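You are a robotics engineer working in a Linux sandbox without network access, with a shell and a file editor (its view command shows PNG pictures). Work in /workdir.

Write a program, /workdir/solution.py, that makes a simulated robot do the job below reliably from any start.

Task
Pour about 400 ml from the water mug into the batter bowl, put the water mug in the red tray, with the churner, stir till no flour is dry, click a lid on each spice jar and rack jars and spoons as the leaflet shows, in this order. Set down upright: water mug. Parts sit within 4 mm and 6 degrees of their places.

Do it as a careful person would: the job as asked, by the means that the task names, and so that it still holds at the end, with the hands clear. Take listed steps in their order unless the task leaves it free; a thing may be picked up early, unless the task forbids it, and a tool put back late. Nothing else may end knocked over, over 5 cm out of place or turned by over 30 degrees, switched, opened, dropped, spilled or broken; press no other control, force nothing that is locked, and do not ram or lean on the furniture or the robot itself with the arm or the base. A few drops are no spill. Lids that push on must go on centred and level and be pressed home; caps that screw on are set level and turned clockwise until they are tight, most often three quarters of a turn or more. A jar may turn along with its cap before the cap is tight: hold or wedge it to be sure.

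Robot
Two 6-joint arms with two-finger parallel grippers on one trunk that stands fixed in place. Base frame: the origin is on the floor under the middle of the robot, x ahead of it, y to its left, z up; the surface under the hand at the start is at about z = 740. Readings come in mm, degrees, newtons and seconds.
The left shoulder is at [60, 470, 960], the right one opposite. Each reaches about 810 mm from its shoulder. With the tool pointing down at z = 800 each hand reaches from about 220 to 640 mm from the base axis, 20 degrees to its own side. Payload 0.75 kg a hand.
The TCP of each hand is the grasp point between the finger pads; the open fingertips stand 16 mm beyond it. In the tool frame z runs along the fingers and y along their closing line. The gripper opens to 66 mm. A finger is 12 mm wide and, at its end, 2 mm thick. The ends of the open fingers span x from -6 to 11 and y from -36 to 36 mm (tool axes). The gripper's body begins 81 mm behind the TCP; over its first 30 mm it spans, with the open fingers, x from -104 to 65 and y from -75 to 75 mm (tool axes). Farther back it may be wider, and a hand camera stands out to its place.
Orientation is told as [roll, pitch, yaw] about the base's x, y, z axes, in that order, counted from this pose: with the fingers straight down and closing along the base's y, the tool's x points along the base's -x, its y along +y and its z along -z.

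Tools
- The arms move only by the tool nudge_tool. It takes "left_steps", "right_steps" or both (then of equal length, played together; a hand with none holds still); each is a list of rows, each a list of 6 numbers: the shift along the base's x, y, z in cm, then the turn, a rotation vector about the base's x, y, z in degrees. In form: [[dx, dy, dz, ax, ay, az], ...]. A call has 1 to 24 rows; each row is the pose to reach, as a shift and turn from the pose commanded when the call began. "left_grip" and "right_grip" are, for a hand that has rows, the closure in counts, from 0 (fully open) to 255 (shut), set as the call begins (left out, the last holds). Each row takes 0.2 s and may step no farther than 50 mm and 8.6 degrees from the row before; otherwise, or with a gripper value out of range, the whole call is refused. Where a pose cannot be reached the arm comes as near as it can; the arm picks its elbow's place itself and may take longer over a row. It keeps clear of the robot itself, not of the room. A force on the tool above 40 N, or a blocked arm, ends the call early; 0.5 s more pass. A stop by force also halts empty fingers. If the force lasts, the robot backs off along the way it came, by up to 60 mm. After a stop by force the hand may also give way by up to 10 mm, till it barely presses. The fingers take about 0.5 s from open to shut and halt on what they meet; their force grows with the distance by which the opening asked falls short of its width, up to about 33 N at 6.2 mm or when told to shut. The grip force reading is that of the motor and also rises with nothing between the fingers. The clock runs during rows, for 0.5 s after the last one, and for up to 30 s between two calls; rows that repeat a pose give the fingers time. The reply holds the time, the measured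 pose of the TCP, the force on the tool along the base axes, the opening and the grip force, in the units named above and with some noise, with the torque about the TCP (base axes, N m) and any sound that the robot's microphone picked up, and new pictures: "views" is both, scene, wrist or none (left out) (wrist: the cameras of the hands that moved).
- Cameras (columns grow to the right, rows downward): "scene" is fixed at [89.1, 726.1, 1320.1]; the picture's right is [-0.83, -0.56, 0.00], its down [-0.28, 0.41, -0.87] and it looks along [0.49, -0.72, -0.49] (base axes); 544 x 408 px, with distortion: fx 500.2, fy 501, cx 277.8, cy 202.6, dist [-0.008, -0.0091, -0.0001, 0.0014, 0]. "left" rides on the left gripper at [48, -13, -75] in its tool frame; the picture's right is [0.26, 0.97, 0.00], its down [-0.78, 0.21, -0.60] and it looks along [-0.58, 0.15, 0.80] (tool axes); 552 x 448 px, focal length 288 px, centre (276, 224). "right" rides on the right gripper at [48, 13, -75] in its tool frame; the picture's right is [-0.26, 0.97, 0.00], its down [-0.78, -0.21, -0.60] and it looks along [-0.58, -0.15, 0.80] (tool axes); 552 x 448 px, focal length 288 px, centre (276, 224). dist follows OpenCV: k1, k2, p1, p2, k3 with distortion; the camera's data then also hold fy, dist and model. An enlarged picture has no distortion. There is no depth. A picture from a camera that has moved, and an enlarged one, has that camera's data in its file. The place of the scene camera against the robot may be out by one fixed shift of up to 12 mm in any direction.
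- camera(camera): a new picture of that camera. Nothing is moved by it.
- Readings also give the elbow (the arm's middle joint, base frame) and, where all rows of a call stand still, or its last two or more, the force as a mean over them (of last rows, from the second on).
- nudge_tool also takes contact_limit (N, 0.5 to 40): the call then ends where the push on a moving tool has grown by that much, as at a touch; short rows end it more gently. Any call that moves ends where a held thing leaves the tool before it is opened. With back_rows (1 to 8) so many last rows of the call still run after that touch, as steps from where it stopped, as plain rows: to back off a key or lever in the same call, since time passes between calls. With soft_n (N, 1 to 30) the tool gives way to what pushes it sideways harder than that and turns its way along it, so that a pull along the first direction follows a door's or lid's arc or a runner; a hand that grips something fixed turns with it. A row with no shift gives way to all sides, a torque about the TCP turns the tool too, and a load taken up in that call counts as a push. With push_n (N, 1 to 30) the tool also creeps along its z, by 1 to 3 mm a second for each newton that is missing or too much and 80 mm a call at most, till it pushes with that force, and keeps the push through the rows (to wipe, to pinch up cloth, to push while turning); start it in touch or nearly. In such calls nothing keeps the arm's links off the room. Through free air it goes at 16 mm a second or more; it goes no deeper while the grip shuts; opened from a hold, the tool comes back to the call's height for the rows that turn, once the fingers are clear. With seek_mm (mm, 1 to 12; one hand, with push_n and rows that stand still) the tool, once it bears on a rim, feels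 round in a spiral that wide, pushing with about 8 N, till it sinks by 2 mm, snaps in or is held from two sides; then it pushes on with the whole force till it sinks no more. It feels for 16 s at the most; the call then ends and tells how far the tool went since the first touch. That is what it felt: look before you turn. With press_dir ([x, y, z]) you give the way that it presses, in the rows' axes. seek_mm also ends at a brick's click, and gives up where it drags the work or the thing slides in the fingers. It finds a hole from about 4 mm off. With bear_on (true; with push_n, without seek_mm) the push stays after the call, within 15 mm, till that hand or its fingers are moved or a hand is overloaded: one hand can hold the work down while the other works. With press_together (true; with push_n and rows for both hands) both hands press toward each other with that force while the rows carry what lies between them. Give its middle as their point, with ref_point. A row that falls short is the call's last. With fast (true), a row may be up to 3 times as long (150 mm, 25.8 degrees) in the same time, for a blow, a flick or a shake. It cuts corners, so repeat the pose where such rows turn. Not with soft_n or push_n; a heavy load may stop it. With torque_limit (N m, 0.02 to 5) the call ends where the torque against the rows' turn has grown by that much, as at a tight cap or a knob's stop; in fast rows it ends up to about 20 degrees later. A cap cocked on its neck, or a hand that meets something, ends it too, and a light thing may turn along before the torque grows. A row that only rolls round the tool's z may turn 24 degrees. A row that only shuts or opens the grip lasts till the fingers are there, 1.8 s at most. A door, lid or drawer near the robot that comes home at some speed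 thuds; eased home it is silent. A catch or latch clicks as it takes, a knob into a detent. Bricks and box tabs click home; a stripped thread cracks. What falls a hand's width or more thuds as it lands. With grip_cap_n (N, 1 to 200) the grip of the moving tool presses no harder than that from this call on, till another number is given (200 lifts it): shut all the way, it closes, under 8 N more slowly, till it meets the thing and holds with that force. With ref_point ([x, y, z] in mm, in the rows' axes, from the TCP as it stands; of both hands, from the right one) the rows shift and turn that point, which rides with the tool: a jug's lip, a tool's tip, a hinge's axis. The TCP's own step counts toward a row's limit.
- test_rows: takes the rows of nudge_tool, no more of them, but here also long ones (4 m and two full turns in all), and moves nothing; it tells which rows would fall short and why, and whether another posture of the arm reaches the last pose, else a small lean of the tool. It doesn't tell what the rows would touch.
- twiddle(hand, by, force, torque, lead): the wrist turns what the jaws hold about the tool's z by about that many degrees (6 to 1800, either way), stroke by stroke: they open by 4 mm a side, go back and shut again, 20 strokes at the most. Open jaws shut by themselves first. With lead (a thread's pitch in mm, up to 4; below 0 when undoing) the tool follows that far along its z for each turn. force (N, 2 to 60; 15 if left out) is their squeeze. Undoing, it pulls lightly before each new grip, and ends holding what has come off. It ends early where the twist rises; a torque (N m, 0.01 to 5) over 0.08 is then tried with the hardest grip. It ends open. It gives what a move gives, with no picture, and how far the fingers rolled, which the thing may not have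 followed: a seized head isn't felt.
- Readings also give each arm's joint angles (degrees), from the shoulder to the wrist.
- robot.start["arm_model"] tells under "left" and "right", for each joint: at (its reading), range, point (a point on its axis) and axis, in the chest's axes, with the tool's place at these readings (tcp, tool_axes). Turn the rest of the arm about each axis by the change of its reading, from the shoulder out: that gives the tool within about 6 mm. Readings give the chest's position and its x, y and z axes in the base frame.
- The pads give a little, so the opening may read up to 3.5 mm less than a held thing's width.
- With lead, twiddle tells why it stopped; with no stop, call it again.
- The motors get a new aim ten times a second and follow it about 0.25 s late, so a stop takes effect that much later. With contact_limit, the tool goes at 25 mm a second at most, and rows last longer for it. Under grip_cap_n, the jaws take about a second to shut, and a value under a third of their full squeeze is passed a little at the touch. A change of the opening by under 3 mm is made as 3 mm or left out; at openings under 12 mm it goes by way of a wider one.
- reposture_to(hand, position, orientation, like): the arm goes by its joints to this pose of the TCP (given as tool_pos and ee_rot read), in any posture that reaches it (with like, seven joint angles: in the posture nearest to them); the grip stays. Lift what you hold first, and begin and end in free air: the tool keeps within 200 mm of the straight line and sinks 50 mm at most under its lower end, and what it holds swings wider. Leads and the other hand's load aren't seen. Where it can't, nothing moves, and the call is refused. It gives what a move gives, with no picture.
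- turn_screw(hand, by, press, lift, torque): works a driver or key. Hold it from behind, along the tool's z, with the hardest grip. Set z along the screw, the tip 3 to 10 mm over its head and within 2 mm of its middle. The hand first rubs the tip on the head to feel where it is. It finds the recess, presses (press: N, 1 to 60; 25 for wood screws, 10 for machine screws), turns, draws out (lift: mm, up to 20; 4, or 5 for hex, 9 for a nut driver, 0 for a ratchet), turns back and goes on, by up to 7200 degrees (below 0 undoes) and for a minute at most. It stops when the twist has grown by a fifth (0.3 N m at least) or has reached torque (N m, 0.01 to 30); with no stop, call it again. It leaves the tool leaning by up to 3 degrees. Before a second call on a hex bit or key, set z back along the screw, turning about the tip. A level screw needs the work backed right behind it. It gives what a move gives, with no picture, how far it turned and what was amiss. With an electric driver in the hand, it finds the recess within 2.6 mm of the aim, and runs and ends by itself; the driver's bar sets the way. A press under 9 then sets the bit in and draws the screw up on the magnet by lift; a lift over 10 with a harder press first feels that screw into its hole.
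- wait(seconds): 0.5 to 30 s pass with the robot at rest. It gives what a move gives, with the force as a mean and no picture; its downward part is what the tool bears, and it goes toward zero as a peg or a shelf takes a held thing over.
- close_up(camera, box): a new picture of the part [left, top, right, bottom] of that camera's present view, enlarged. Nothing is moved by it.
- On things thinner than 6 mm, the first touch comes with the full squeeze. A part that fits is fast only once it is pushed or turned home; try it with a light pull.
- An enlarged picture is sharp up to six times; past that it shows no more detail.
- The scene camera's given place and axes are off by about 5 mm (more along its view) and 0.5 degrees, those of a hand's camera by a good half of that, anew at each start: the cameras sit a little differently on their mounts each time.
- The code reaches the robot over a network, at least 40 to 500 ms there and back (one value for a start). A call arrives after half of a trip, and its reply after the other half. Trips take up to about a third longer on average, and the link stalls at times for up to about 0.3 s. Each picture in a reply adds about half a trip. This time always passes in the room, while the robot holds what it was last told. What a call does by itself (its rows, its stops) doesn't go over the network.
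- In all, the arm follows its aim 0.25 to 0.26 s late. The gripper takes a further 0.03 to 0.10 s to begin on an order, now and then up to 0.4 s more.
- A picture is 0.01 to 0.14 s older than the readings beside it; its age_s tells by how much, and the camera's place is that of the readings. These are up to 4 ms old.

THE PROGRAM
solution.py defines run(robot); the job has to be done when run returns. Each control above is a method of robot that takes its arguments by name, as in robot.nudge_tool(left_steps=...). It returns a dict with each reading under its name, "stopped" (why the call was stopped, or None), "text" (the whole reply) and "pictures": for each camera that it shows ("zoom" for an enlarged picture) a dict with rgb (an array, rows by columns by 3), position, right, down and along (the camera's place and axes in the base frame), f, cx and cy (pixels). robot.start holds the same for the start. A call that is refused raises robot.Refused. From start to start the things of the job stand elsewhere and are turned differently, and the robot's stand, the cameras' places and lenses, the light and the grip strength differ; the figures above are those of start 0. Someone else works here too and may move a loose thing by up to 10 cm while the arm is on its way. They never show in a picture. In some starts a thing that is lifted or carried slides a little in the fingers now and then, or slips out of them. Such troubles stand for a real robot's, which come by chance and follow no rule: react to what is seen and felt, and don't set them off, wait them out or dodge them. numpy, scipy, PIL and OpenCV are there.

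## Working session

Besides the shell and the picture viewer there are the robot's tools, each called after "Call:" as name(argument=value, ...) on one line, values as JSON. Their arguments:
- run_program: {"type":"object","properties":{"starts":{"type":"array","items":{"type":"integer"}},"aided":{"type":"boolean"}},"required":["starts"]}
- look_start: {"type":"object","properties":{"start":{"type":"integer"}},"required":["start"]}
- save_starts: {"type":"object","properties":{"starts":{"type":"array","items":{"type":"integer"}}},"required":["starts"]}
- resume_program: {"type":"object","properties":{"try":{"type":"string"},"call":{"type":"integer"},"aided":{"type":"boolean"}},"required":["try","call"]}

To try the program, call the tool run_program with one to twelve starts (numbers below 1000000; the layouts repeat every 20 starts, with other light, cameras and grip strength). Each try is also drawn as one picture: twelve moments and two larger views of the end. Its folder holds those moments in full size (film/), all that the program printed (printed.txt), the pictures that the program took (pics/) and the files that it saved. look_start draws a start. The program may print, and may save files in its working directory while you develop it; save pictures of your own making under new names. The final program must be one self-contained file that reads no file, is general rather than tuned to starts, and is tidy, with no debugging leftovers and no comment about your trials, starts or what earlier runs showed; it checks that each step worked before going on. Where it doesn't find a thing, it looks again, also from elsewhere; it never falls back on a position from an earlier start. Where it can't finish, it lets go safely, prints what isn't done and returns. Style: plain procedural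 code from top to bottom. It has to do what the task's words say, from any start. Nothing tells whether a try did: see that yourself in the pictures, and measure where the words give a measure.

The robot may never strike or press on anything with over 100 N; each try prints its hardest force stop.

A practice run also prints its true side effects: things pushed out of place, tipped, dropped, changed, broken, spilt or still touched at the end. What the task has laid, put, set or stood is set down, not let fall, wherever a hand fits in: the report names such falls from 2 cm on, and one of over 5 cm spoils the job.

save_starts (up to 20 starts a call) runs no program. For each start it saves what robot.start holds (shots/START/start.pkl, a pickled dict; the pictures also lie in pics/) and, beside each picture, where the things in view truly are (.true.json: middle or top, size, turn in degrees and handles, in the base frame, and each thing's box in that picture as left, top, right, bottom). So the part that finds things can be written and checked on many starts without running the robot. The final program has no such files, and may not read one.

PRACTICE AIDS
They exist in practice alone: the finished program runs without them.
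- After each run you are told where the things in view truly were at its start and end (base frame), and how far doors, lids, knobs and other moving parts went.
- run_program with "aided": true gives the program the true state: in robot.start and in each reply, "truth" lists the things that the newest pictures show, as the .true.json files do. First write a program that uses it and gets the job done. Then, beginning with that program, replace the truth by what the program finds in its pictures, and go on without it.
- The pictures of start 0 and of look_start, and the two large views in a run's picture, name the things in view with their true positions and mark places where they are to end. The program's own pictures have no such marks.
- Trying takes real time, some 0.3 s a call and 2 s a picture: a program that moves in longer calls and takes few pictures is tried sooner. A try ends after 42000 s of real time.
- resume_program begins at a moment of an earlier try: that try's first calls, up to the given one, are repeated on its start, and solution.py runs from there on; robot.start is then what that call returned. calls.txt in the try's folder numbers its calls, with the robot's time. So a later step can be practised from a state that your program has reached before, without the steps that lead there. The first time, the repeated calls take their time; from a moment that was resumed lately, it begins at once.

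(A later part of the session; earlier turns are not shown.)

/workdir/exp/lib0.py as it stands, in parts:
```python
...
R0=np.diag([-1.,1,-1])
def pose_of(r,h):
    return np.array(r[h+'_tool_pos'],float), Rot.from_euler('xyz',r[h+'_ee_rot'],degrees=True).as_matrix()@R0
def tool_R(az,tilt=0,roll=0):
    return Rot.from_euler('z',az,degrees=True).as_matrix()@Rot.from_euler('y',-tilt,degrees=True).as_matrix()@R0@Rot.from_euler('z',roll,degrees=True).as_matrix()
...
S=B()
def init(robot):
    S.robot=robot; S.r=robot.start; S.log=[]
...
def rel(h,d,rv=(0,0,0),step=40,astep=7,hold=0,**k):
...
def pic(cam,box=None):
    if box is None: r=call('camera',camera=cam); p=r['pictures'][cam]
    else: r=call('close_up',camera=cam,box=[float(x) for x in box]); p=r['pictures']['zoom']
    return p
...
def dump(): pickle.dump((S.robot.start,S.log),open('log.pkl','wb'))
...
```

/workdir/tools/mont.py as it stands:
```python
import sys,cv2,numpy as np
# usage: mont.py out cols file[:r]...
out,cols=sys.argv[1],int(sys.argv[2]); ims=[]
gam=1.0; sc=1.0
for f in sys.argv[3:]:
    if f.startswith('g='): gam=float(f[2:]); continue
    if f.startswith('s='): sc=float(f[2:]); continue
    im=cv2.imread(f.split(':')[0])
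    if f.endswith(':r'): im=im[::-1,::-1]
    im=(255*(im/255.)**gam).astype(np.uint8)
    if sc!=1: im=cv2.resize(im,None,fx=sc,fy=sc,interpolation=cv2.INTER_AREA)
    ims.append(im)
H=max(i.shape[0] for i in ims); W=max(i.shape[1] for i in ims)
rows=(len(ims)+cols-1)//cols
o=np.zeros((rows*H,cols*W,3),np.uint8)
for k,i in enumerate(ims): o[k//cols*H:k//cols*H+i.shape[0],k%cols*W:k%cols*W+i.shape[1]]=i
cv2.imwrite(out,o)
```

View /workdir/view/a.png

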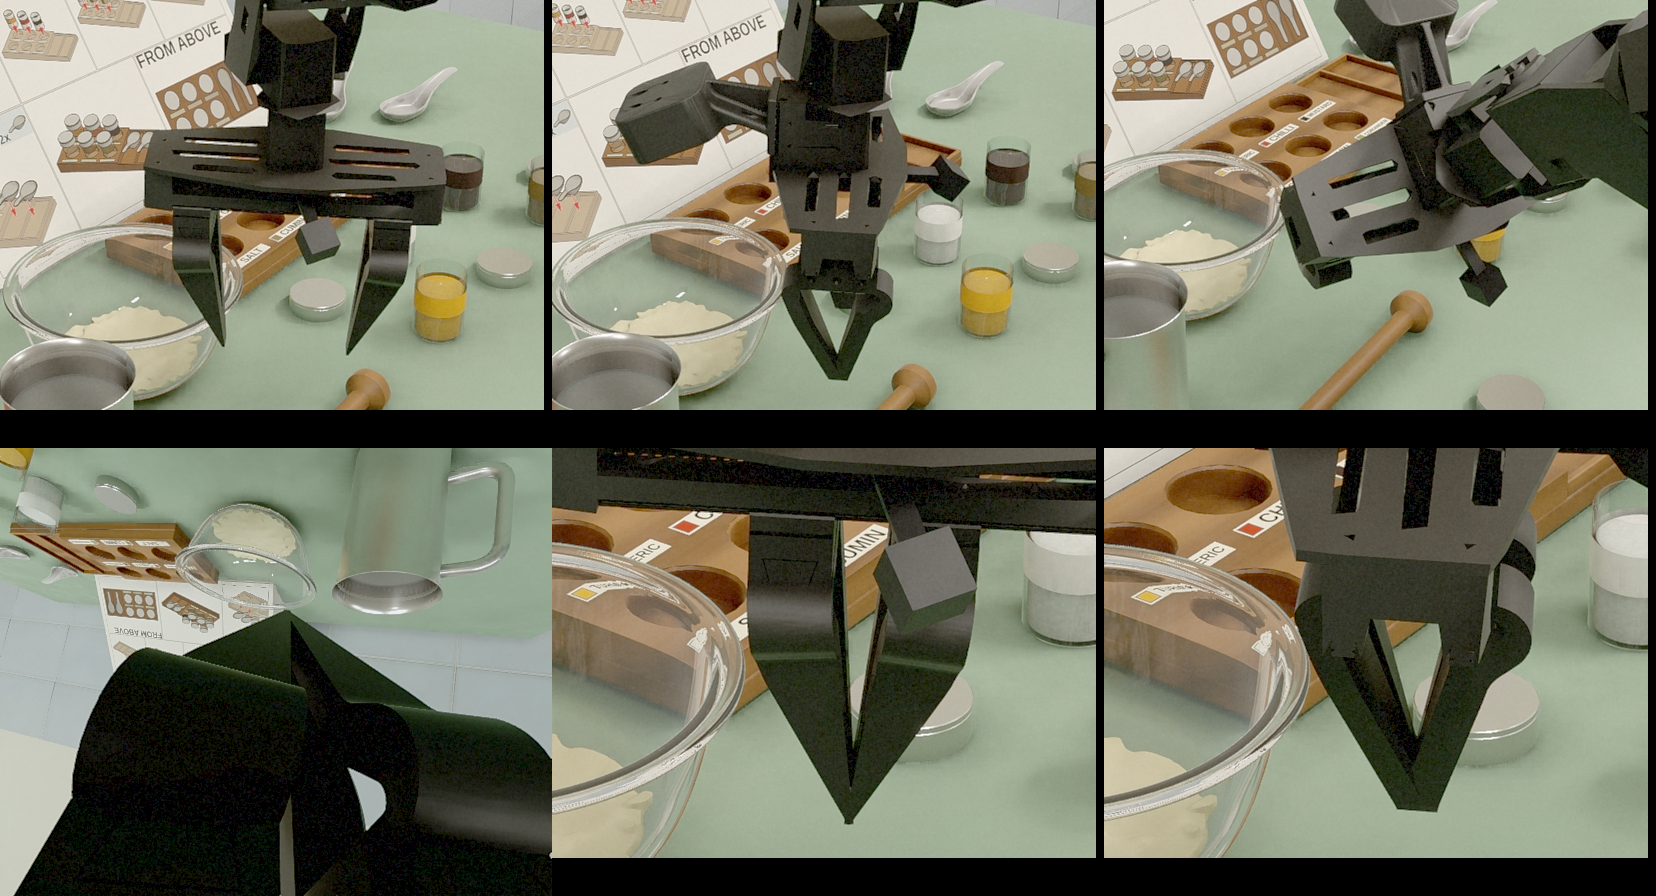

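```bash
cd /workdir; cat > exp/kin.py <<'E'
SHOULDER={'left':np.array([60.,470,960]),'right':np.array([60.,-470,960])}
SIDE={'left':-1,'right':1}
UP,BEND,FORE,HAND=305.85,np.radians(11.227),300.,199.8
def rz(a): c,s=np.cos(a),np.sin(a); return np.array([[c,-s,0],[s,c,0],[0,0,1]])
def ry(a): c,s=np.cos(a),np.sin(a); return np.array([[c,0,s],[0,1,0],[-s,0,c]])
def fk(h,q):
    q=np.radians(q); s=SIDE[h]
    A=rz(s*q[0])
    e=SHOULDER[h]+A@ry(q[1]+BEND)[:,2]*UP
    F=A@ry(q[1]+q[2])
    w=e+F[:,2]*FORE
    R=F@rz(s*q[3])@ry(q[4])@rz(s*q[5])
    return w+R[:,2]*HAND,R
def ik(h,p,R,near):
    s=SIDE[h]; w=p-R[:,2]*HAND-SHOULDER[h]
    az=np.arctan2(w[1],w[0]); d=np.linalg.norm(w)
    c=np.clip((d*d-UP*UP-FORE*FORE)/(2*UP*FORE),-1,1); el=np.arccos(c)
    a=np.arctan2(np.hypot(w[0],w[1]),w[2])-np.arctan2(FORE*np.sin(el),UP+FORE*c)
    M=(rz(az)@ry(a+el)).T@R
    best=None
    for sg in (1,-1):
        b=sg*np.arccos(np.clip(M[2,2],-1,1))
        q=np.degrees([s*az,a-BEND,el+BEND,s*np.arctan2(sg*M[1,2],sg*M[0,2]),b,s*np.arctan2(sg*M[2,1],-sg*M[2,0])])
        if best is None or np.abs(q-near).sum()<np.abs(best-near).sum(): best=q
    return best
def qof(r,h): return np.array(r[h+'_joint angles'])[[0,1,3,4,5,6]]
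E
cat > /tmp/a.py <<'E'
exec(open('exp/lib0.py').read()); exec(open('exp/kin.py').read())
np.set_printoptions(precision=2,suppress=True,linewidth=200)
st,log=pickle.load(open('runs/004_start0/log.pkl','rb'))
for h in ['left','right']:
    p,R=pose_of(st,h); q=np.array(st['arm_model'][h]['at'])[[0,1,3,4,5,6]]
    pf,Rf=fk(h,q); print(h,pf-p,Rot.from_matrix(Rf@R.T).as_rotvec(degrees=True))
    pc=p+[0,0,5.0]; Rc=R0.copy()
    for n,k,r in log:
        if h+'_steps' not in k: continue
        row=np.array(k[h+'_steps'][-1]); pc=pc+row[:3]*10; Rc=Rot.from_rotvec(row[3:],degrees=True).as_matrix()@Rc
        q=qof(r,h); p,R=pose_of(r,h); qm=ik(h,p,R,q); qc=ik(h,pc,Rc,q)
        pf,Rf=fk(h,q)
        print(h[0],row[:3]*10,'q',qm,'cmd-q',qc-qm,'F',r[h+'_wrist_force'],'fkerr',round(np.linalg.norm(pf-p),1))
E
python3 /tmp/a.py | awk 'NR<9 || (NR>18 && NR<36) || NR>62'
```

```text
left [-0.03 -0.19  0.01] [-0.05  0.06 -0.05]
l [0. 0. 0.] q [50.89 10.66 75.47 -0.12 94.81 50.77] cmd-q [-0.07 -0.62 -0.12  0.12 -0.2   0.05] F [-0.6, 0.7, -0.3] fkerr 0.7
l [  81.    97.9 -114.3] q [ 32.33  11.19  95.62   0.89  73.24 -23.73] cmd-q [ 0.1   0.17 -0.    0.09 -0.35 -0.02] F [1.5, -0.8, 2.2] fkerr 0.2
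l [ 0.5 -1.6 -6.2] q [ 32.56  12.03  95.77   0.63  72.57 -23.63] cmd-q [ 0.44 -0.11  0.29 -0.55 -0.74  0.51] F [1.0, 0.4, 2.3] fkerr 0.3
l [-0.3 -0.2  0.5] q [33.36 12.33 96.04 -0.57 72.92 67.23] cmd-q [ 0.   -0.02 -0.63  0.   -0.12  0.2 ] F [-3.9, 2.3, -1.8] fkerr 0.4
l [ 2.8 -0.3  3.9] q [33.32 12.39 95.9  -0.43 72.94 67.35] cmd-q [-0.41 -0.66 -0.45  0.43 -0.88 -0.23] F [-2.9, 2.4, -1.7] fkerr 0.3
l [2.4 0.2 3.7] q [ 37.98  -5.98 130.49 -41.2   16.61  53.44] cmd-q [-0.1  -0.98  0.5  -2.09 -0.93  1.76] F [5.4, -3.5, -1.2] fkerr 0.2
l [-5.2  1.8 -0.7] q [ 39.09  -6.6  132.19 -51.52  16.58  63.88] cmd-q [ 0.46 -1.03  0.3  -2.15  0.39  2.19] F [5.1, -3.2, -2.3] fkerr 0.1
r [ 214.2 -137.6 -164.9] q [27.1  26.73 83.01  0.88 71.27  7.01] cmd-q [ 0.33  0.07 -1.14 -0.31 -0.41  0.42] F [-5.5, -3.0, -0.5] fkerr 0.6
r [1. 0. 0.] q [27.08 26.98 82.68  0.95 71.03  6.87] cmd-q [ 0.29 -0.02 -1.09 -0.37 -0.06  0.51] F [-6.9, -3.8, 0.4] fkerr 0.5
r [1. 0. 0.] q [27.09 27.1  82.46  0.93 71.03  6.89] cmd-q [ 0.22  0.03 -1.14 -0.36  0.04  0.44] F [-7.5, -3.9, -0.8] fkerr 0.4
r [1. 0. 0.] q [27.05 27.35 82.08  1.02 71.06  6.81] cmd-q [ 0.21 -0.05 -1.04 -0.45  0.13  0.46] F [-7.0, -3.6, -0.4] fkerr 0.4
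r [1. 0. 0.] q [27.04 27.51 81.85  1.04 71.22  6.81] cmd-q [ 0.16 -0.05 -1.1  -0.46  0.09  0.41] F [-6.7, -4.2, -1.0] fkerr 0.4
r [1. 0. 0.] q [27.03 27.79 81.43  1.02 71.27  6.71] cmd-q [ 0.11 -0.15 -0.96 -0.45  0.15  0.46] F [-6.9, -3.2, -0.6] fkerr 0.8
r [1. 0. 0.] q [27.08 27.97 81.05  1.02 71.47  6.65] cmd-q [ 0.02 -0.16 -0.86 -0.44  0.06  0.46] F [-7.0, -3.5, -1.1] fkerr 0.3
r [1. 0. 0.] q [27.05 28.09 80.69  1.02 71.71  6.63] cmd-q [-0.01 -0.11 -0.79 -0.44 -0.06  0.43] F [-7.2, -3.9, -0.7] fkerr 0.5
r [1. 0. 0.] q [26.91 28.27 80.42  1.03 71.9   6.49] cmd-q [ 0.07 -0.12 -0.8  -0.45 -0.13  0.51] F [-8.1, -3.6, -0.7] fkerr 0.3
r [-1.  0.  0.] q [26.91 28.29 80.39  1.03 71.91  6.49] cmd-q [ 0.13 -0.31 -0.49 -0.45 -0.26  0.57] F [-1.7, 0.0, 0.8] fkerr 0.6
r [-1.  0.  0.] q [26.91 28.29 80.39  1.03 71.91  6.49] cmd-q [ 0.18 -0.48 -0.2  -0.45 -0.38  0.62] F [2.2, 1.4, 1.2] fkerr 0.6
r [-1.  0.  0.] q [26.87 28.39 80.47  1.05 71.93  6.44] cmd-q [ 0.28 -0.75  0.01 -0.48 -0.52  0.73] F [4.9, 2.1, 0.9] fkerr 0.3
r [-1.  0.  0.] q [26.87 28.36 80.56  1.05 71.87  6.44] cmd-q [ 0.33 -0.89  0.2  -0.48 -0.57  0.78] F [4.7, 2.3, 0.5] fkerr 0.4
r [-1.  0.  0.] q [26.87 28.33 80.65  1.05 71.81  6.44] cmd-q [ 0.39 -1.03  0.39 -0.48 -0.62  0.84] F [6.0, 1.9, 0.8] fkerr 0.5
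r [-1.  0.  0.] q [26.93 28.32 81.15  0.99 71.63  6.62] cmd-q [ 0.38 -1.19  0.17 -0.41 -0.55  0.71] F [7.3, 3.4, -0.1] fkerr 0.5
r [-1.  0.  0.] q [26.98 28.32 81.26  1.02 71.72  6.66] cmd-q [ 0.39 -1.35  0.34 -0.44 -0.75  0.73] F [7.2, 3.2, 0.1] fkerr 0.2
r [-1.  0.  0.] q [27.02 28.27 81.71  1.03 71.42  6.69] cmd-q [ 0.4  -1.47  0.17 -0.46 -0.56  0.75] F [7.7, 3.9, -0.8] fkerr 0.3
r [ 0. -1.  0.] q [27.14 27.85 82.35  1.02 71.09  6.7 ] cmd-q [-0.15 -1.4   0.1  -0.44 -0.46  0.3 ] F [5.2, 2.8, -0.2] fkerr 0.2
r [ 0. 10.  0.] q [27.72 27.8  81.89  1.08 71.19  7.37] cmd-q [ 0.35 -0.48 -0.89 -0.52  0.01  0.72] F [-5.7, -2.7, -0.4] fkerr 0.4
r [  0. -10.   0.] q [26.99 27.8  82.56  1.02 70.93  6.66] cmd-q [ 0.   -1.35 -0.11 -0.44 -0.3   0.35] F [7.5, 4.1, -0.1] fkerr 0.5
r [ 0. 10.  0.] q [27.88 27.79 82.32  0.88 70.78  7.59] cmd-q [ 0.18 -0.47 -1.32 -0.31  0.42  0.49] F [-4.1, -2.0, -2.2] fkerr 0.2
r [ 0. -6.  0.] q [27.54 27.84 82.26  0.87 70.8   7.25] cmd-q [-0.12 -1.04 -0.39 -0.3   0.05  0.18] F [2.5, 0.9, -0.1] fkerr 0.7
r [0. 0. 1.] q [27.51 27.83 82.25  0.87 70.82  7.23] cmd-q [-0.09 -1.1  -0.47 -0.3   0.2   0.21] F [-0.1, -0.1, -1.8] fkerr 0.5
r [0. 0. 1.] q [27.51 27.8  82.27  0.89 70.93  7.22] cmd-q [-0.09 -1.13 -0.59 -0.31  0.24  0.22] F [0.2, -0.3, -2.8] fkerr 0.4
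r [0. 0. 1.] q [27.46 27.76 82.24  0.9  71.1   7.17] cmd-q [-0.04 -1.15 -0.66 -0.32  0.23  0.27] F [-0.5, 0.4, -2.2] fkerr 0.4
r [0. 0. 1.] q [27.46 27.75 82.19  0.9  71.16  7.17] cmd-q [-0.03 -1.21 -0.7  -0.33  0.33  0.28] F [0.9, -0.5, -2.2] fkerr 0.6
r [0. 0. 1.] q [27.39 27.79 82.11  0.92 71.4   7.1 ] cmd-q [ 0.03 -1.31 -0.72 -0.35  0.25  0.35] F [-0.4, -0.9, -2.8] fkerr 0.7
r [0. 0. 1.] q [27.39 27.74 82.13  0.91 71.33  7.09] cmd-q [ 0.04 -1.31 -0.84 -0.34  0.48  0.35] F [2.1, 0.9, -2.3] fkerr 0.5
r [0. 0. 1.] q [27.41 27.7  82.14  0.82 71.47  7.15] cmd-q [ 0.01 -1.34 -0.95 -0.25  0.5   0.3 ] F [0.8, 0.3, -4.0] fkerr 0.3
r [0. 0. 1.] q [27.39 27.73 82.02  0.84 71.75  7.12] cmd-q [ 0.04 -1.43 -0.94 -0.27  0.38  0.33] F [2.4, 1.1, -2.0] fkerr 0.4
r [ 0.  0. -1.] q [27.37 27.65 82.13  0.84 71.73  7.11] cmd-q [ 0.05 -1.28 -0.94 -0.27  0.24  0.34] F [-0.2, 0.3, -4.6] fkerr 0.5
r [ 0.  0. -1.] q [27.38 27.65 82.06  0.84 71.8   7.11] cmd-q [ 0.05 -1.23 -0.77 -0.27  0.02  0.34] F [1.9, 1.8, -1.5] fkerr 0.5
r [ 0.  0. -1.] q [27.38 27.59 82.12  0.83 71.7   7.11] cmd-q [ 0.05 -1.1  -0.74 -0.26 -0.05  0.33] F [3.2, 1.6, -0.8] fkerr 0.7
r [ 0.  0. -1.] q [27.38 27.56 82.11  0.82 71.65  7.12] cmd-q [ 0.05 -1.02 -0.62 -0.24 -0.15  0.33] F [3.6, 1.4, -1.0] fkerr 0.6
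r [ 0.  0. -1.] q [27.37 27.58 82.05  0.89 71.47  7.09] cmd-q [ 0.05 -0.98 -0.46 -0.32 -0.14  0.36] F [2.5, 1.0, -1.0] fkerr 0.3
r [ 0.  0. -1.] q [27.36 27.56 82.07  0.87 71.28  7.08] cmd-q [ 0.06 -0.88 -0.39 -0.29 -0.11  0.36] F [3.1, 2.1, -0.1] fkerr 0.5
r [ 0.  0. -1.] q [27.36 27.56 82.07  0.87 71.28  7.08] cmd-q [ 0.06 -0.82 -0.29 -0.29 -0.26  0.36] F [2.8, 2.3, 0.1] fkerr 0.7
r [ 0.  0. -1.] q [27.37 27.52 82.14  0.86 71.15  7.09] cmd-q [ 0.05 -0.72 -0.26 -0.28 -0.3   0.35] F [1.5, 0.3, 0.3] fkerr 0.7
r [ 0.  0. -1.] q [27.38 27.54 82.11  0.83 70.95  7.11] cmd-q [ 0.04 -0.68 -0.14 -0.25 -0.26  0.32] F [5.2, 2.2, 0.7] fkerr 0.5
r [ 0.  0. -1.] q [27.39 27.58 82.08  0.83 70.96  7.12] cmd-q [ 0.03 -0.65 -0.01 -0.25 -0.42  0.32] F [2.4, 2.3, 0.8] fkerr 0.3
r [ 0.  0. -1.] q [27.38 27.54 82.38  0.82 70.59  7.11] cmd-q [ 0.04 -0.55 -0.22 -0.24 -0.21  0.32] F [4.2, 2.1, 0.3] fkerr 0.3
r [ 0.  0. -1.] q [27.38 27.55 82.38  0.82 70.57  7.11] cmd-q [ 0.04 -0.49 -0.13 -0.24 -0.36  0.32] F [1.3, 1.0, 0.5] fkerr 0.6
r [ 0.  0. 10.] q [27.39 27.51 82.41  0.8  71.29  7.13] cmd-q [ 0.03 -1.09 -1.12 -0.23  0.52  0.32] F [0.1, -1.0, -2.9] fkerr 0.2
r [  0.   0. -10.] q [27.4  27.54 82.5   0.81 70.37  7.12] cmd-q [ 0.03 -0.49 -0.24 -0.23 -0.15  0.31] F [4.2, 1.5, 1.7] fkerr 0.3
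r [ 0.  0. 10.] q [27.4  27.51 82.49  0.82 71.31  7.14] cmd-q [ 0.02 -1.09 -1.2  -0.25  0.51  0.31] F [-1.7, -1.5, -3.5] fkerr 0.6
r [ 0.  0. -6.] q [27.35 27.59 82.29  0.86 70.92  7.07] cmd-q [ 0.07 -0.8  -0.42 -0.28 -0.07  0.37] F [4.2, 2.0, 0.2] fkerr 0.5
```

```bash
cd /workdir; cat > exp/e2.py <<'E'
def run(robot):
    init(robot)
    rng=np.random.default_rng(1)
    cmd={h:list(pose_of(S.r,h)) for h in SIDE}
    def go(h,p,R):
        pc,Rc=cmd[h]
        rel(h,np.array(p)-pc,Rot.from_matrix(R@Rc.T).as_rotvec(degrees=True),hold=1)
        cmd[h]=[np.array(p,float),R]
        if S.r['stopped']: cmd[h]=list(pose_of(S.r,h))
    go('left',[300,420,1060],tool_R(-10))
    for h,n in (('right',30),('left',14)):
        if h=='left':
            go('right',[330,-400,1060],tool_R(10))
        k=0
        while k<n:
            if h=='right': p=np.array([rng.uniform(250,520),rng.uniform(-480,20),rng.uniform(880,1080)])
            else: p=np.array([rng.uniform(250,480),rng.uniform(-30,250),rng.uniform(930,1080)])
            d=p-SHOULDER[h]; az=np.degrees(np.arctan2(d[1],d[0]))
            tilt=rng.choice([-25,-15,0,0,0,15,30]); 
            R=tool_R(az,tilt,rng.uniform(-10,70)*(1 if h=='right' else -1))
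            q=ik(h,p,R,np.array([30,0,90,0,80,0]))
            if q[2]<25 or q[4]>120 or q[4]<15: continue
            look=R@[-.58,0,.8]; hit=p+look*(740-p[2])/look[2]
            if look[2]>-.45 or hit[0]>700 or hit[0]<380 or abs(hit[1]+120)>280: continue
            go(h,p,R); pic(h); k+=1
            if k%10==0:
                for s in (1,-1):
                    go(h,p+[0,15*s,15*s],Rot.from_rotvec([4*s,4*s,4*s],degrees=True).as_matrix()@R); go(h,p,R); pic(h)
    dump()
E
cat exp/lib0.py exp/kin.py exp/e2.py > solution.py
```

```text
(no output)
```

Call:
run_program(starts=[0,6,12], aided=true)

```text
start 0: the program ran to its end; ended at 145 s after 114 calls; force stops 0; side effects: none; picture: runs/005_start0/film.png
truly, at the start (base frame, mm): water mug middle [539.0, 286.0, 805.0], turned 109.0 degrees; batter bowl middle [640.0, 100.0, 780.0], turned -92.0 degrees; mug tray top [734.0, 281.0, 745.0], turned -86.0 degrees; churner middle [455.0, 146.0, 756.0], turned -1.0 degrees; teak spice rack middle [688.0, -176.0, 754.0], turned -92.0 degrees; turmeric jar middle [459.0, -82.0, 769.0], turned -33.0 degrees; chilli jar middle [315.0, -185.0, 769.0], turned -129.0 degrees; mustard jar middle [545.0, -297.0, 769.0], turned -46.0 degrees; salt jar middle [547.0, -162.0, 769.0], turned -137.0 degrees; cumin jar middle [461.0, -318.0, 769.0], turned 82.0 degrees; coriander jar middle [373.0, -276.0, 769.0], turned 89.0 degrees; tasting spoon middle [772.0, -435.0, 758.0], turned -78.0 degrees; tasting spoon middle [684.0, -482.0, 758.0], turned -104.0 degrees; steel jar lid middle [376.0, 252.0, 747.0], turned 15.0 degrees; steel jar lid middle [561.0, -58.0, 747.0], turned -102.0 degrees; steel jar lid middle [347.0, 90.0, 747.0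], turned 167.0 degrees
truly, at the end (base frame, mm): water mug middle [539.0, 286.0, 805.0], turned 109.0 degrees; batter bowl middle [640.0, 100.0, 780.0], turned -92.0 degrees; mug tray top [734.0, 281.0, 745.0], turned -86.0 degrees; churner middle [455.0, 146.0, 756.0], turned -1.0 degrees; teak spice rack middle [688.0, -176.0, 754.0], turned -92.0 degrees; turmeric jar middle [459.0, -82.0, 769.0], turned -33.0 degrees; chilli jar middle [315.0, -185.0, 769.0], turned -129.0 degrees; mustard jar middle [545.0, -297.0, 769.0], turned -46.0 degrees; salt jar middle [547.0, -162.0, 769.0], turned -137.0 degrees; cumin jar middle [461.0, -318.0, 769.0], turned 82.0 degrees; coriander jar middle [373.0, -276.0, 769.0], turned 89.0 degrees; tasting spoon middle [772.0, -435.0, 758.0], turned -78.0 degrees; tasting spoon middle [684.0, -482.0, 758.0], turned -104.0 degrees; steel jar lid middle [376.0, 252.0, 747.0], turned 15.0 degrees; steel jar lid middle [561.0, -58.0, 747.0], turned -102.0 degrees; steel jar lid middle [347.0, 90.0, 747.0], turned 167.0 degrees

start 6: the program ran to its end; ended at 114 s after 114 calls; force stops 0; side effects: none; picture: runs/005_start6/film.png
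truly, at the start (base frame, mm): water mug middle [466.0, 435.0, 805.0], turned 74.0 degrees; batter bowl middle [673.0, 148.0, 780.0], turned -83.0 degrees; mug tray top [680.0, 334.0, 745.0], turned -84.0 degrees; churner middle [441.0, 163.0, 756.0], turned 3.0 degrees; teak spice rack middle [669.0, -143.0, 754.0], turned -90.0 degrees; turmeric jar middle [297.0, -296.0, 769.0], turned -66.0 degrees; chilli jar middle [346.0, 114.0, 769.0], turned -40.0 degrees; mustard jar middle [550.0, -386.0, 769.0], turned 149.0 degrees; salt jar middle [524.0, -157.0, 769.0], turned -151.0 degrees; cumin jar middle [314.0, -117.0, 769.0], turned -115.0 degrees; coriander jar middle [521.0, 67.0, 769.0], turned 93.0 degrees; tasting spoon middle [742.0, -396.0, 758.0], turned -70.0 degrees; tasting spoon middle [640.0, -406.0, 758.0], turned -96.0 degrees; steel jar lid middle [537.0, -299.0, 747.0], turned -26.0 degrees; steel jar lid middle [362.0, -32.0, 747.0], turned 98.0 degrees; steel jar lid middle [461.0, -44.0, 747.0], turned 43.0 degrees
truly, at the end (base frame, mm): water mug middle [466.0, 435.0, 805.0], turned 74.0 degrees; batter bowl middle [673.0, 148.0, 780.0], turned -83.0 degrees; mug tray top [680.0, 334.0, 745.0], turned -84.0 degrees; churner middle [441.0, 163.0, 756.0], turned 3.0 degrees; teak spice rack middle [669.0, -143.0, 754.0], turned -90.0 degrees; turmeric jar middle [297.0, -296.0, 769.0], turned -66.0 degrees; chilli jar middle [346.0, 114.0, 769.0], turned -40.0 degrees; mustard jar middle [550.0, -386.0, 769.0], turned 149.0 degrees; salt jar middle [524.0, -157.0, 769.0], turned -151.0 degrees; cumin jar middle [314.0, -117.0, 769.0], turned -115.0 degrees; coriander jar middle [521.0, 67.0, 769.0], turned 93.0 degrees; tasting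 spoon middle [742.0, -396.0, 758.0], turned -70.0 degrees; tasting spoon middle [640.0, -406.0, 758.0], turned -96.0 degrees; steel jar lid middle [537.0, -299.0, 747.0], turned -26.0 degrees; steel jar lid middle [362.0, -32.0, 747.0], turned 98.0 degrees; steel jar lid middle [461.0, -44.0, 747.0], turned 43.0 degrees

start 12: the program ran to its end; ended at 132 s after 114 calls; force stops 0; side effects: none; picture: runs/005_start12/film.png
truly, at the start (base frame, mm): water mug middle [479.0, 354.0, 805.0], turned -89.0 degrees; batter bowl middle [576.0, 152.0, 780.0], turned -98.0 degrees; mug tray top [619.0, 378.0, 745.0], turned -93.0 degrees; churner middle [405.0, 196.0, 756.0], turned -1.0 degrees; teak spice rack middle [649.0, -130.0, 754.0], turned -91.0 degrees; turmeric jar middle [374.0, -440.0, 769.0], turned 155.0 degrees; chilli jar middle [308.0, -55.0, 769.0], turned -71.0 degrees; mustard jar middle [481.0, -250.0, 769.0], turned -165.0 degrees; salt jar middle [307.0, 114.0, 769.0], turned -127.0 degrees; cumin jar middle [405.0, 35.0, 769.0], turned -95.0 degrees; coriander jar middle [498.0, -84.0, 769.0], turned -107.0 degrees; tasting spoon middle [684.0, -397.0, 758.0], turned 54.0 degrees; tasting spoon middle [576.0, -367.0, 758.0], turned 100.0 degrees; steel jar lid middle [327.0, 227.0, 747.0], turned -178.0 degrees; steel jar lid middle [408.0, -136.0, 747.0], turned -70.0 degrees; steel jar lid middle [401.0, -222.0, 747.0], turned 156.0 degrees
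truly, at the end (base frame, mm): water mug middle [479.0, 354.0, 805.0], turned -89.0 degrees; batter bowl middle [576.0, 152.0, 780.0], turned -98.0 degrees; churner middle [405.0, 196.0, 756.0], turned -1.0 degrees; teak spice rack middle [649.0, -130.0, 754.0], turned -91.0 degrees; turmeric jar middle [374.0, -440.0, 769.0], turned 155.0 degrees; chilli jar middle [308.0, -55.0, 769.0], turned -71.0 degrees; mustard jar middle [481.0, -250.0, 769.0], turned -165.0 degrees; salt jar middle [307.0, 114.0, 769.0], turned -127.0 degrees; cumin jar middle [405.0, 35.0, 769.0], turned -95.0 degrees; coriander jar middle [498.0, -84.0, 769.0], turned -107.0 degrees; tasting spoon middle [684.0, -397.0, 758.0], turned 54.0 degrees; tasting spoon middle [576.0, -367.0, 758.0], turned 100.0 degrees; steel jar lid middle [327.0, 227.0, 747.0], turned -178.0 degrees; steel jar lid middle [408.0, -136.0, 747.0], turned -70.0 degrees; steel jar lid middle [401.0, -222.0, 747.0], turned 156.0 degrees; steel jar lid middle [236.0, -290.0, 747.0], turned 92.0 degrees
```

```bash
cd /workdir; ls runs
```

```text
002_start1
003_start0
004_start0
005_start0
005_start12
005_start6
```

```bash
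cd /workdir; cat > tools/pnp.py <<'E'
exec(open('exp/lib0.py').read()); exec(open('exp/kin.py').read())
from scipy.optimize import least_squares
np.set_printoptions(precision=2,suppress=True,linewidth=200)
A=np.linspace(0,2*np.pi,90,endpoint=False); CIRC=np.c_[np.cos(A),np.sin(A),0*A]
def model(t):
    n=t['name']
    if n.endswith(' jar'): r,z0,z1=21,740,798
    elif 'lid' in n: r,z0,z1=23.7,741,754.5
    elif 'rack' in n:
        c=np.array(t['centre']); a=np.radians(t['yaw']); u=np.array([np.cos(a),np.sin(a),0]); v=np.array([-u[1],u[0],0])
        return None
    else: return None
    c=np.array(t['centre'][:2]+[0])
    return np.r_[c+CIRC*r+[0,0,z0],c+CIRC*r+[0,0,z1]]
def campose(p): return np.array(p['position']),np.c_[p['right'],p['down'],p['along']]
def orth(M): u,_,v=np.linalg.svd(M); return u@v
def solve(p,truth):
    c0,C0=campose(p); C0=orth(C0)
    obs=[(model(t),t['box']) for t in truth if 'box' in t and model(t) is not None]
    def res(x):
        c=c0+x[:3]; C=Rot.from_rotvec(x[3:],degrees=True).as_matrix()@C0
        out=[]
        for X,b in obs:
            d=(X-c)@C; u=d[:,:2]/d[:,2:]*p['f']+[p['cx'],p['cy']]
            e=np.r_[u.min(0),u.max(0)]-b
            e[[b[0]<=0,b[1]<=0,b[2]>=552,b[3]>=448]]=0
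            out.append(e)
        return np.r_[np.concatenate(out),x[:3]/30]
    if len(obs)<5: return None
    x=np.zeros(6)
    for fs in (10,2,.7): x=least_squares(res,x,loss='cauchy',f_scale=fs).x
    e=res(x)[:-3]
    return c0+x[:3],Rot.from_rotvec(x[3:],degrees=True).as_matrix()@C0,np.median(np.abs(e)),(np.abs(e)<1.2).sum(),e.reshape(-1,4)
if __name__=='__main__':
  import sys
  allo={}
  for run in sys.argv[1:]:
    st,log=pickle.load(open(f'runs/{run}/log.pkl','rb')); last=st; out=[]; E=[]
    for n,k,r in log:
        if 'left_tool_pos' in r: last=r
        if n=='camera':
            h=k['camera']; p=r['pictures'][h]; s=solve(p,r['truth'])
            if s is None: continue
            c,C,err,n,e=s; c0,C0=campose(p); C0=orth(C0); pt,Rt=pose_of(last,h); E.append(e)
            dR=C@C0.T; ptrue=c+dR@(pt-c0)
            out.append(dict(h=h,q=ik(h,pt,Rt,qof(last,h)),pt=pt,Rt=Rt,ptrue=ptrue,dR=dR,n=n,c=c,C=C,c0=c0,C0=C0))
            rv=Rot.from_matrix(dR).as_rotvec(degrees=True)
            if run==sys.argv[1]: print(h[0],out[-1]['q'].round(0),'dTCP',(ptrue-pt).round(1),'rot base',rv.round(1),'tool',(Rt.T@rv).round(1),round(err,2),n)
    allo[run]=out; E=np.concatenate(E); print(np.median(E,0))
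  pickle.dump(allo,open('/tmp/pnp.pkl','wb'))
E
python3 tools/pnp.py 005_start0 005_start6 005_start12
```

```text
Traceback (most recent call last):
  File "/workdir/tools/pnp.py", line 49, in <module>
    allo[run]=out; E=np.concatenate(E); print(np.median(E,0))
                     ~~~~~~~~~~~~~~^^^
ValueError: need at least one array to concatenate
```

```bash
cd /workdir; python3 - <<'E'
import pickle
st,log=pickle.load(open('runs/005_start0/log.pkl','rb'))
for n,k,r in log[3:6]:
    print(n,r.keys()); print(str(r.get('truth'))[:1500]); print({c:{a:b for a,b in p.items() if a!='rgb'} for c,p in r['pictures'].items()})
E
ls runs/005_start0/pics | head; ls runs/005_start0
```

```text
nudge_tool dict_keys(['stopped', 'text', 't', 'left_tool_pos', 'left_ee_rot', 'left_wrist_force', 'left_torque', 'left_finger_gap', 'left_gripper_force', 'left_joint angles', 'left_elbow', 'right_tool_pos', 'right_ee_rot', 'right_wrist_force', 'right_torque', 'right_finger_gap', 'right_gripper_force', 'right_joint angles', 'right_elbow', "right joints allow a turn about the tool's z of", 'chest position', 'chest axes', 'truth', 'pictures'])
[{'name': 'water mug', 'centre': [539.0, 286.0, 805.0], 'size': [125.0, 84.0, 129.0], 'yaw': 109.0, 'tilt': 0, 'foot_top_z': [740.0, 869.0], 'handles': [[521.0, 339.0, 815.0]]}, {'name': 'batter bowl', 'centre': [640.0, 100.0, 780.0], 'size': [184.0, 184.0, 81.0], 'yaw': -92.0, 'tilt': 0, 'foot_top_z': [740.0, 821.0]}, {'name': 'mug tray', 'top': [734.0, 281.0, 745.0], 'size': [107.0, 107.0], 'yaw': -86.0}, {'name': 'churner', 'centre': [455.0, 146.0, 756.0], 'size': [31.0, 31.0, 228.0], 'yaw': -1.0, 'tilt': 90, 'foot_top_z': [740.0, 771.0]}, {'name': 'teak spice rack', 'centre': [688.0, -176.0, 754.0], 'size': [318.0, 144.0, 28.0], 'yaw': -92.0, 'tilt':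 0, 'foot_top_z': [740.0, 768.0]}, {'name': 'turmeric jar', 'centre': [459.0, -82.0, 769.0], 'size': [42.0, 42.0, 58.0], 'yaw': -33.0, 'tilt': 0, 'foot_top_z': [740.0, 798.0]}, {'name': 'chilli jar', 'centre': [315.0, -185.0, 769.0], 'size': [42.0, 42.0, 58.0], 'yaw': -129.0, 'tilt': 0, 'foot_top_z': [740.0, 798.0]}, {'name': 'mustard jar', 'centre': [545.0, -297.0, 769.0], 'size': [42.0, 42.0, 58.0], 'yaw': -46.0, 'tilt': 0, 'foot_top_z': [740.0, 798.0]}, {'name': 'salt jar', 'centre': [547.0, -162.0, 769.0], 'size': [42.0, 42.0, 58.0], 'yaw': -137.0, 'tilt': 0, 'foot_top_z': [740.0, 798.0]}, {'name': 'cumin jar', 'centre': [461.0, -318.0, 769.0], 'size': [42.0, 42.0, 58.0], 'yaw': 82.0, 'tilt': 0, 'foot_top_z': [740.0, 798.0]}, {'name': 'coriander jar', 'centre': [373.0, -276.0, 769.0], 'size': [42.0, 42.0, 58.0], 'yaw': 89.
{}
camera dict_keys(['stopped', 'text', 'taken', 'truth', 'pictures'])
[{'name': 'water mug', 'centre': [539.0, 286.0, 805.0], 'size': [125.0, 84.0, 129.0], 'yaw': 109.0, 'tilt': 0, 'foot_top_z': [740.0, 869.0], 'handles': [[521.0, 339.0, 815.0]]}, {'name': 'batter bowl', 'centre': [640.0, 100.0, 780.0], 'size': [184.0, 184.0, 81.0], 'yaw': -92.0, 'tilt': 0, 'foot_top_z': [740.0, 821.0]}, {'name': 'mug tray', 'top': [734.0, 281.0, 745.0], 'size': [107.0, 107.0], 'yaw': -86.0}, {'name': 'churner', 'centre': [455.0, 146.0, 756.0], 'size': [31.0, 31.0, 228.0], 'yaw': -1.0, 'tilt': 90, 'foot_top_z': [740.0, 771.0]}, {'name': 'teak spice rack', 'centre': [688.0, -176.0, 754.0], 'size': [318.0, 144.0, 28.0], 'yaw': -92.0, 'tilt': 0, 'foot_top_z': [740.0, 768.0]}, {'name': 'turmeric jar', 'centre': [459.0, -82.0, 769.0], 'size': [42.0, 42.0, 58.0], 'yaw': -33.0, 'tilt': 0, 'foot_top_z': [740.0, 798.0]}, {'name': 'chilli jar', 'centre': [315.0, -185.0, 769.0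], 'size': [42.0, 42.0, 58.0], 'yaw': -129.0, 'tilt': 0, 'foot_top_z': [740.0, 798.0]}, {'name': 'mustard jar', 'centre': [545.0, -297.0, 769.0], 'size': [42.0, 42.0, 58.0], 'yaw': -46.0, 'tilt': 0, 'foot_top_z': [740.0, 798.0]}, {'name': 'salt jar', 'centre': [547.0, -162.0, 769.0], 'size': [42.0, 42.0, 58.0], 'yaw': -137.0, 'tilt': 0, 'foot_top_z': [740.0, 798.0]}, {'name': 'cumin jar', 'centre': [461.0, -318.0, 769.0], 'size': [42.0, 42.0, 58.0], 'yaw': 82.0, 'tilt': 0, 'foot_top_z': [740.0, 798.0]}, {'name': 'coriander jar', 'centre': [373.0, -276.0, 769.0], 'size': [42.0, 42.0, 58.0], 'yaw': 89.
{'right': {'position': array([ 202. , -112.4, 1051.3]), 'right': array([0.0962, 0.9667, 0.2372]), 'down': array([ 0.7224, -0.2317,  0.6515]), 'along': array([ 0.6847,  0.1087, -0.7207]), 'f': 288.5, 'cx': 276.0, 'cy': 224.0, 'age_s': 0.111}}
nudge_tool dict_keys(['stopped', 'text', 't', 'left_tool_pos', 'left_ee_rot', 'left_wrist_force', 'left_torque', 'left_finger_gap', 'left_gripper_force', 'left_joint angles', 'left_elbow', 'right_tool_pos', 'right_ee_rot', 'right_wrist_force', 'right_torque', 'right_finger_gap', 'right_gripper_force', 'right_joint angles', 'right_elbow', "right joints allow a turn about the tool's z of", 'chest position', 'chest axes', 'truth', 'pictures'])
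[{'name': 'water mug', 'centre': [539.0, 286.0, 805.0], 'size': [125.0, 84.0, 129.0], 'yaw': 109.0, 'tilt': 0, 'foot_top_z': [740.0, 869.0], 'handles': [[521.0, 339.0, 815.0]]}, {'name': 'batter bowl', 'centre': [640.0, 100.0, 780.0], 'size': [184.0, 184.0, 81.0], 'yaw': -92.0, 'tilt': 0, 'foot_top_z': [740.0, 821.0]}, {'name': 'mug tray', 'top': [734.0, 281.0, 745.0], 'size': [107.0, 107.0], 'yaw': -86.0}, {'name': 'churner', 'centre': [455.0, 146.0, 756.0], 'size': [31.0, 31.0, 228.0], 'yaw': -1.0, 'tilt': 90, 'foot_top_z': [740.0, 771.0]}, {'name': 'teak spice rack', 'centre': [688.0, -176.0, 754.0], 'size': [318.0, 144.0, 28.0], 'yaw': -92.0, 'tilt': 0, 'foot_top_z': [740.0, 768.0]}, {'name': 'turmeric jar', 'centre': [459.0, -82.0, 769.0], 'size': [42.0, 42.0, 58.0], 'yaw': -33.0, 'tilt': 0, 'foot_top_z': [740.0, 798.0]}, {'name': 'chilli jar', 'centre': [315.0, -185.0, 769.0], 'size': [42.0, 42.0, 58.0], 'yaw': -129.0, 'tilt': 0, 'foot_top_z': [740.0, 798.0]}, {'name': 'mustard jar', 'centre': [545.0, -297.0, 769.0], 'size': [42.0, 42.0, 58.0], 'yaw': -46.0, 'tilt': 0, 'foot_top_z': [740.0, 798.0]}, {'name': 'salt jar', 'centre': [547.0, -162.0, 769.0], 'size': [42.0, 42.0, 58.0], 'yaw': -137.0, 'tilt': 0, 'foot_top_z': [740.0, 798.0]}, {'name': 'cumin jar', 'centre': [461.0, -318.0, 769.0], 'size': [42.0, 42.0, 58.0], 'yaw': 82.0, 'tilt': 0, 'foot_top_z': [740.0, 798.0]}, {'name': 'coriander jar', 'centre': [373.0, -276.0, 769.0], 'size': [42.0, 42.0, 58.0], 'yaw': 89.
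{}
000_left.json
000_left.png
000_right.json
000_right.png
000_scene.json
000_scene.png
003_right.json
003_right.png
006_right.json
006_right.png
calls.txt
film
film.png
log.pkl
pics
printed.txt
solution.py
```

```bash
cd /workdir
ls runs/005_start6/pics/*right.png | sed -n '3p;8p;12p;15p;22p;30p' | xargs python3 tools/mont.py view/a.png 3
```

```text
(no output)
```

View /workdir/view/a.png

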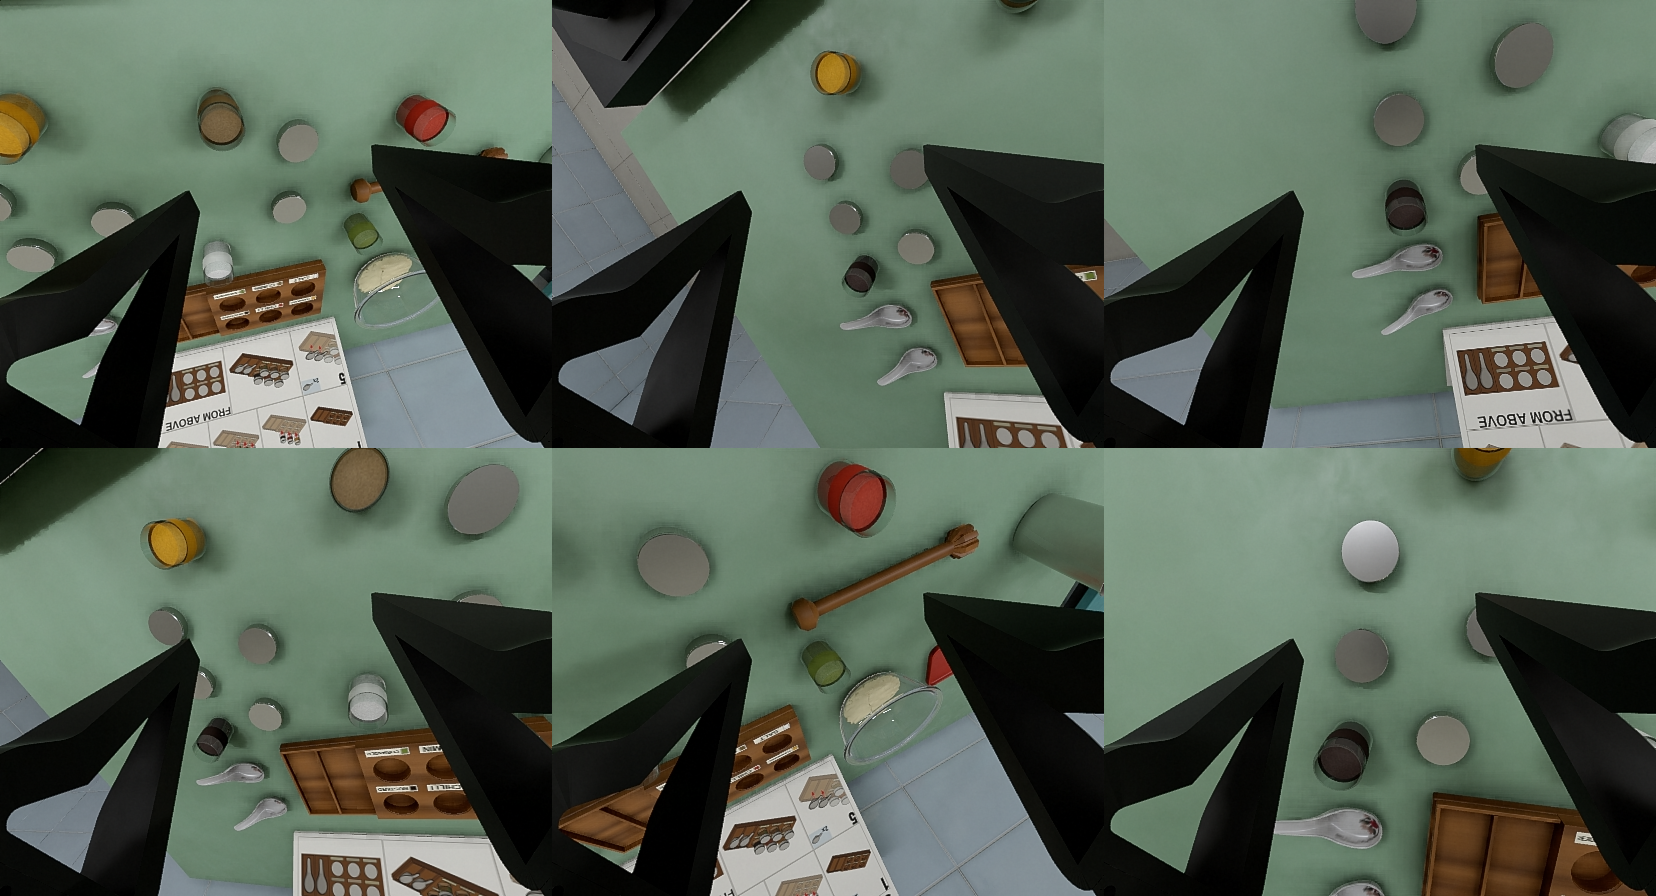

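```bash
cd /workdir; cat > /tmp/b.py <<'E'
import pickle,numpy as np,cv2
def chroma(rgb,s=0.8):
    im=cv2.GaussianBlur(rgb.astype(np.float32),(0,0),s)+4
    L=np.log(im); a=L[...,0]-L[...,1]; b=L[...,2]-L[...,1]; l=L[...,1]
    m=(a<-.08)&(b<-.03)&(b>-.6)&(l>np.log(50))
    for i in range(2):
        t=[np.median(x[m]) for x in (a,b,l)]
        m=(abs(a-t[0])<.08)&(abs(b-t[1])<.08)&(l>t[2]-.5)
    return a-t[0],b-t[1],l-t[2],t
ims=[]
for s in range(20):
    d=pickle.load(open(f'shots/{s}/start.pkl','rb'))
    o=[]
    for c in ['right','left','scene']:
        a,b,l,t=chroma(d['pictures'][c]['rgb']); o.append(np.round([t[0],t[1],np.exp(t[2])],2).tolist())
        if c=='right' and s in (2,5,11,13,16,19): ims.append(np.clip(np.dstack([128+b*200,128+l*60,128+a*200]),0,255).astype(np.uint8))
    print(s,o)
cv2.imwrite('view/a.png',np.vstack([np.hstack(ims[:3]),np.hstack(ims[3:])]))
E
python3 /tmp/b.py
```

```text
0 [[-0.14000000059604645, -0.25999999046325684, 131.72999572753906], [-0.2199999988079071, -0.25999999046325684, 113.9800033569336], [-0.18000000715255737, -0.30000001192092896, 107.5]]
1 [[-0.1899999976158142, -0.25, 137.92999267578125], [-0.17000000178813934, -0.23999999463558197, 142.6999969482422], [-0.18000000715255737, -0.25999999046325684, 129.92999267578125]]
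2 [[-0.1599999964237213, -0.25999999046325684, 193.63999938964844], [-0.11999999731779099, -0.25999999046325684, 160.55999755859375], [-0.17000000178813934, -0.28999999165534973, 128.05999755859375]]
3 [[-0.25999999046325684, -0.12999999523162842, 148.30999755859375], [-0.23999999463558197, -0.12999999523162842, 165.38999938964844], [-0.23000000417232513, -0.18000000715255737, 125.30000305175781]]
4 [[-0.12999999523162842, -0.20999999344348907, 147.0399932861328], [-0.10000000149011612, -0.23000000417232513, 161.8300018310547], [-0.17000000178813934, -0.23000000417232513, 126.9000015258789]]
5 [[-0.2199999988079071, -0.23000000417232513, 146.4600067138672], [-0.25, -0.18000000715255737, 130.42999267578125], [-0.25, -0.20000000298023224, 118.61000061035156]]
6 [[-0.1899999976158142, -0.1599999964237213, 135.94000244140625], [-0.18000000715255737, -0.1899999976158142, 134.17999267578125], [-0.2199999988079071, -0.1899999976158142, 121.62000274658203]]
7 [[-0.1599999964237213, -0.20999999344348907, 123.66999816894531], [-0.17000000178813934, -0.1899999976158142, 128.88999938964844], [-0.1599999964237213, -0.23000000417232513, 114.86000061035156]]
8 [[-0.10999999940395355, -0.2800000011920929, 130.30999755859375], [-0.14000000059604645, -0.23000000417232513, 130.69000244140625], [-0.12999999523162842, -0.3100000023841858, 141.69000244140625]]
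9 [[-0.18000000715255737, -0.2199999988079071, 141.80999755859375], [-0.17000000178813934, -0.2199999988079071, 142.19000244140625], [-0.20000000298023224, -0.23999999463558197, 115.68000030517578]]
10 [[-0.1599999964237213, -0.25999999046325684, 111.94999694824219], [-0.20000000298023224, -0.23000000417232513, 121.76000213623047], [-0.20999999344348907, -0.25, 102.38999938964844]]
11 [[-0.20999999344348907, -0.18000000715255737, 135.86000061035156], [-0.1899999976158142, -0.17000000178813934, 128.24000549316406], [-0.25, -0.18000000715255737, 102.98999786376953]]
12 [[-0.1899999976158142, -0.12999999523162842, 141.91000366210938], [-0.23000000417232513, -0.12999999523162842, 141.07000732421875], [-0.23999999463558197, -0.14000000059604645, 128.80999755859375]]
13 [[-0.15000000596046448, -0.2800000011920929, 135.6699981689453], [-0.12999999523162842, -0.2800000011920929, 138.50999450683594], [-0.14000000059604645, -0.3100000023841858, 100.31999969482422]]
14 [[-0.15000000596046448, -0.20000000298023224, 148.10000610351562], [-0.1599999964237213, -0.20000000298023224, 138.32000732421875], [-0.1899999976158142, -0.23000000417232513, 118.0199966430664]]
15 [[-0.10999999940395355, -0.2199999988079071, 142.0399932861328], [-0.1599999964237213, -0.23000000417232513, 143.42999267578125], [-0.2199999988079071, -0.20999999344348907, 114.56999969482422]]
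16 [[-0.10000000149011612, -0.25999999046325684, 144.75], [-0.20000000298023224, -0.20000000298023224, 160.1199951171875], [-0.10999999940395355, -0.2800000011920929, 144.91000366210938]]
17 [[-0.15000000596046448, -0.12999999523162842, 152.8800048828125], [-0.23000000417232513, -0.09000000357627869, 150.99000549316406], [-0.1899999976158142, -0.12999999523162842, 133.58999633789062]]
18 [[-0.25, -0.1599999964237213, 152.22999572753906], [-0.27000001072883606, -0.15000000596046448, 132.6199951171875], [-0.25, -0.20999999344348907, 130.64999389648438]]
19 [[-0.1899999976158142, -0.20999999344348907, 139.63999938964844], [-0.1599999964237213, -0.2199999988079071, 153.25999450683594], [-0.1599999964237213, -0.23999999463558197, 105.91000366210938]]
```

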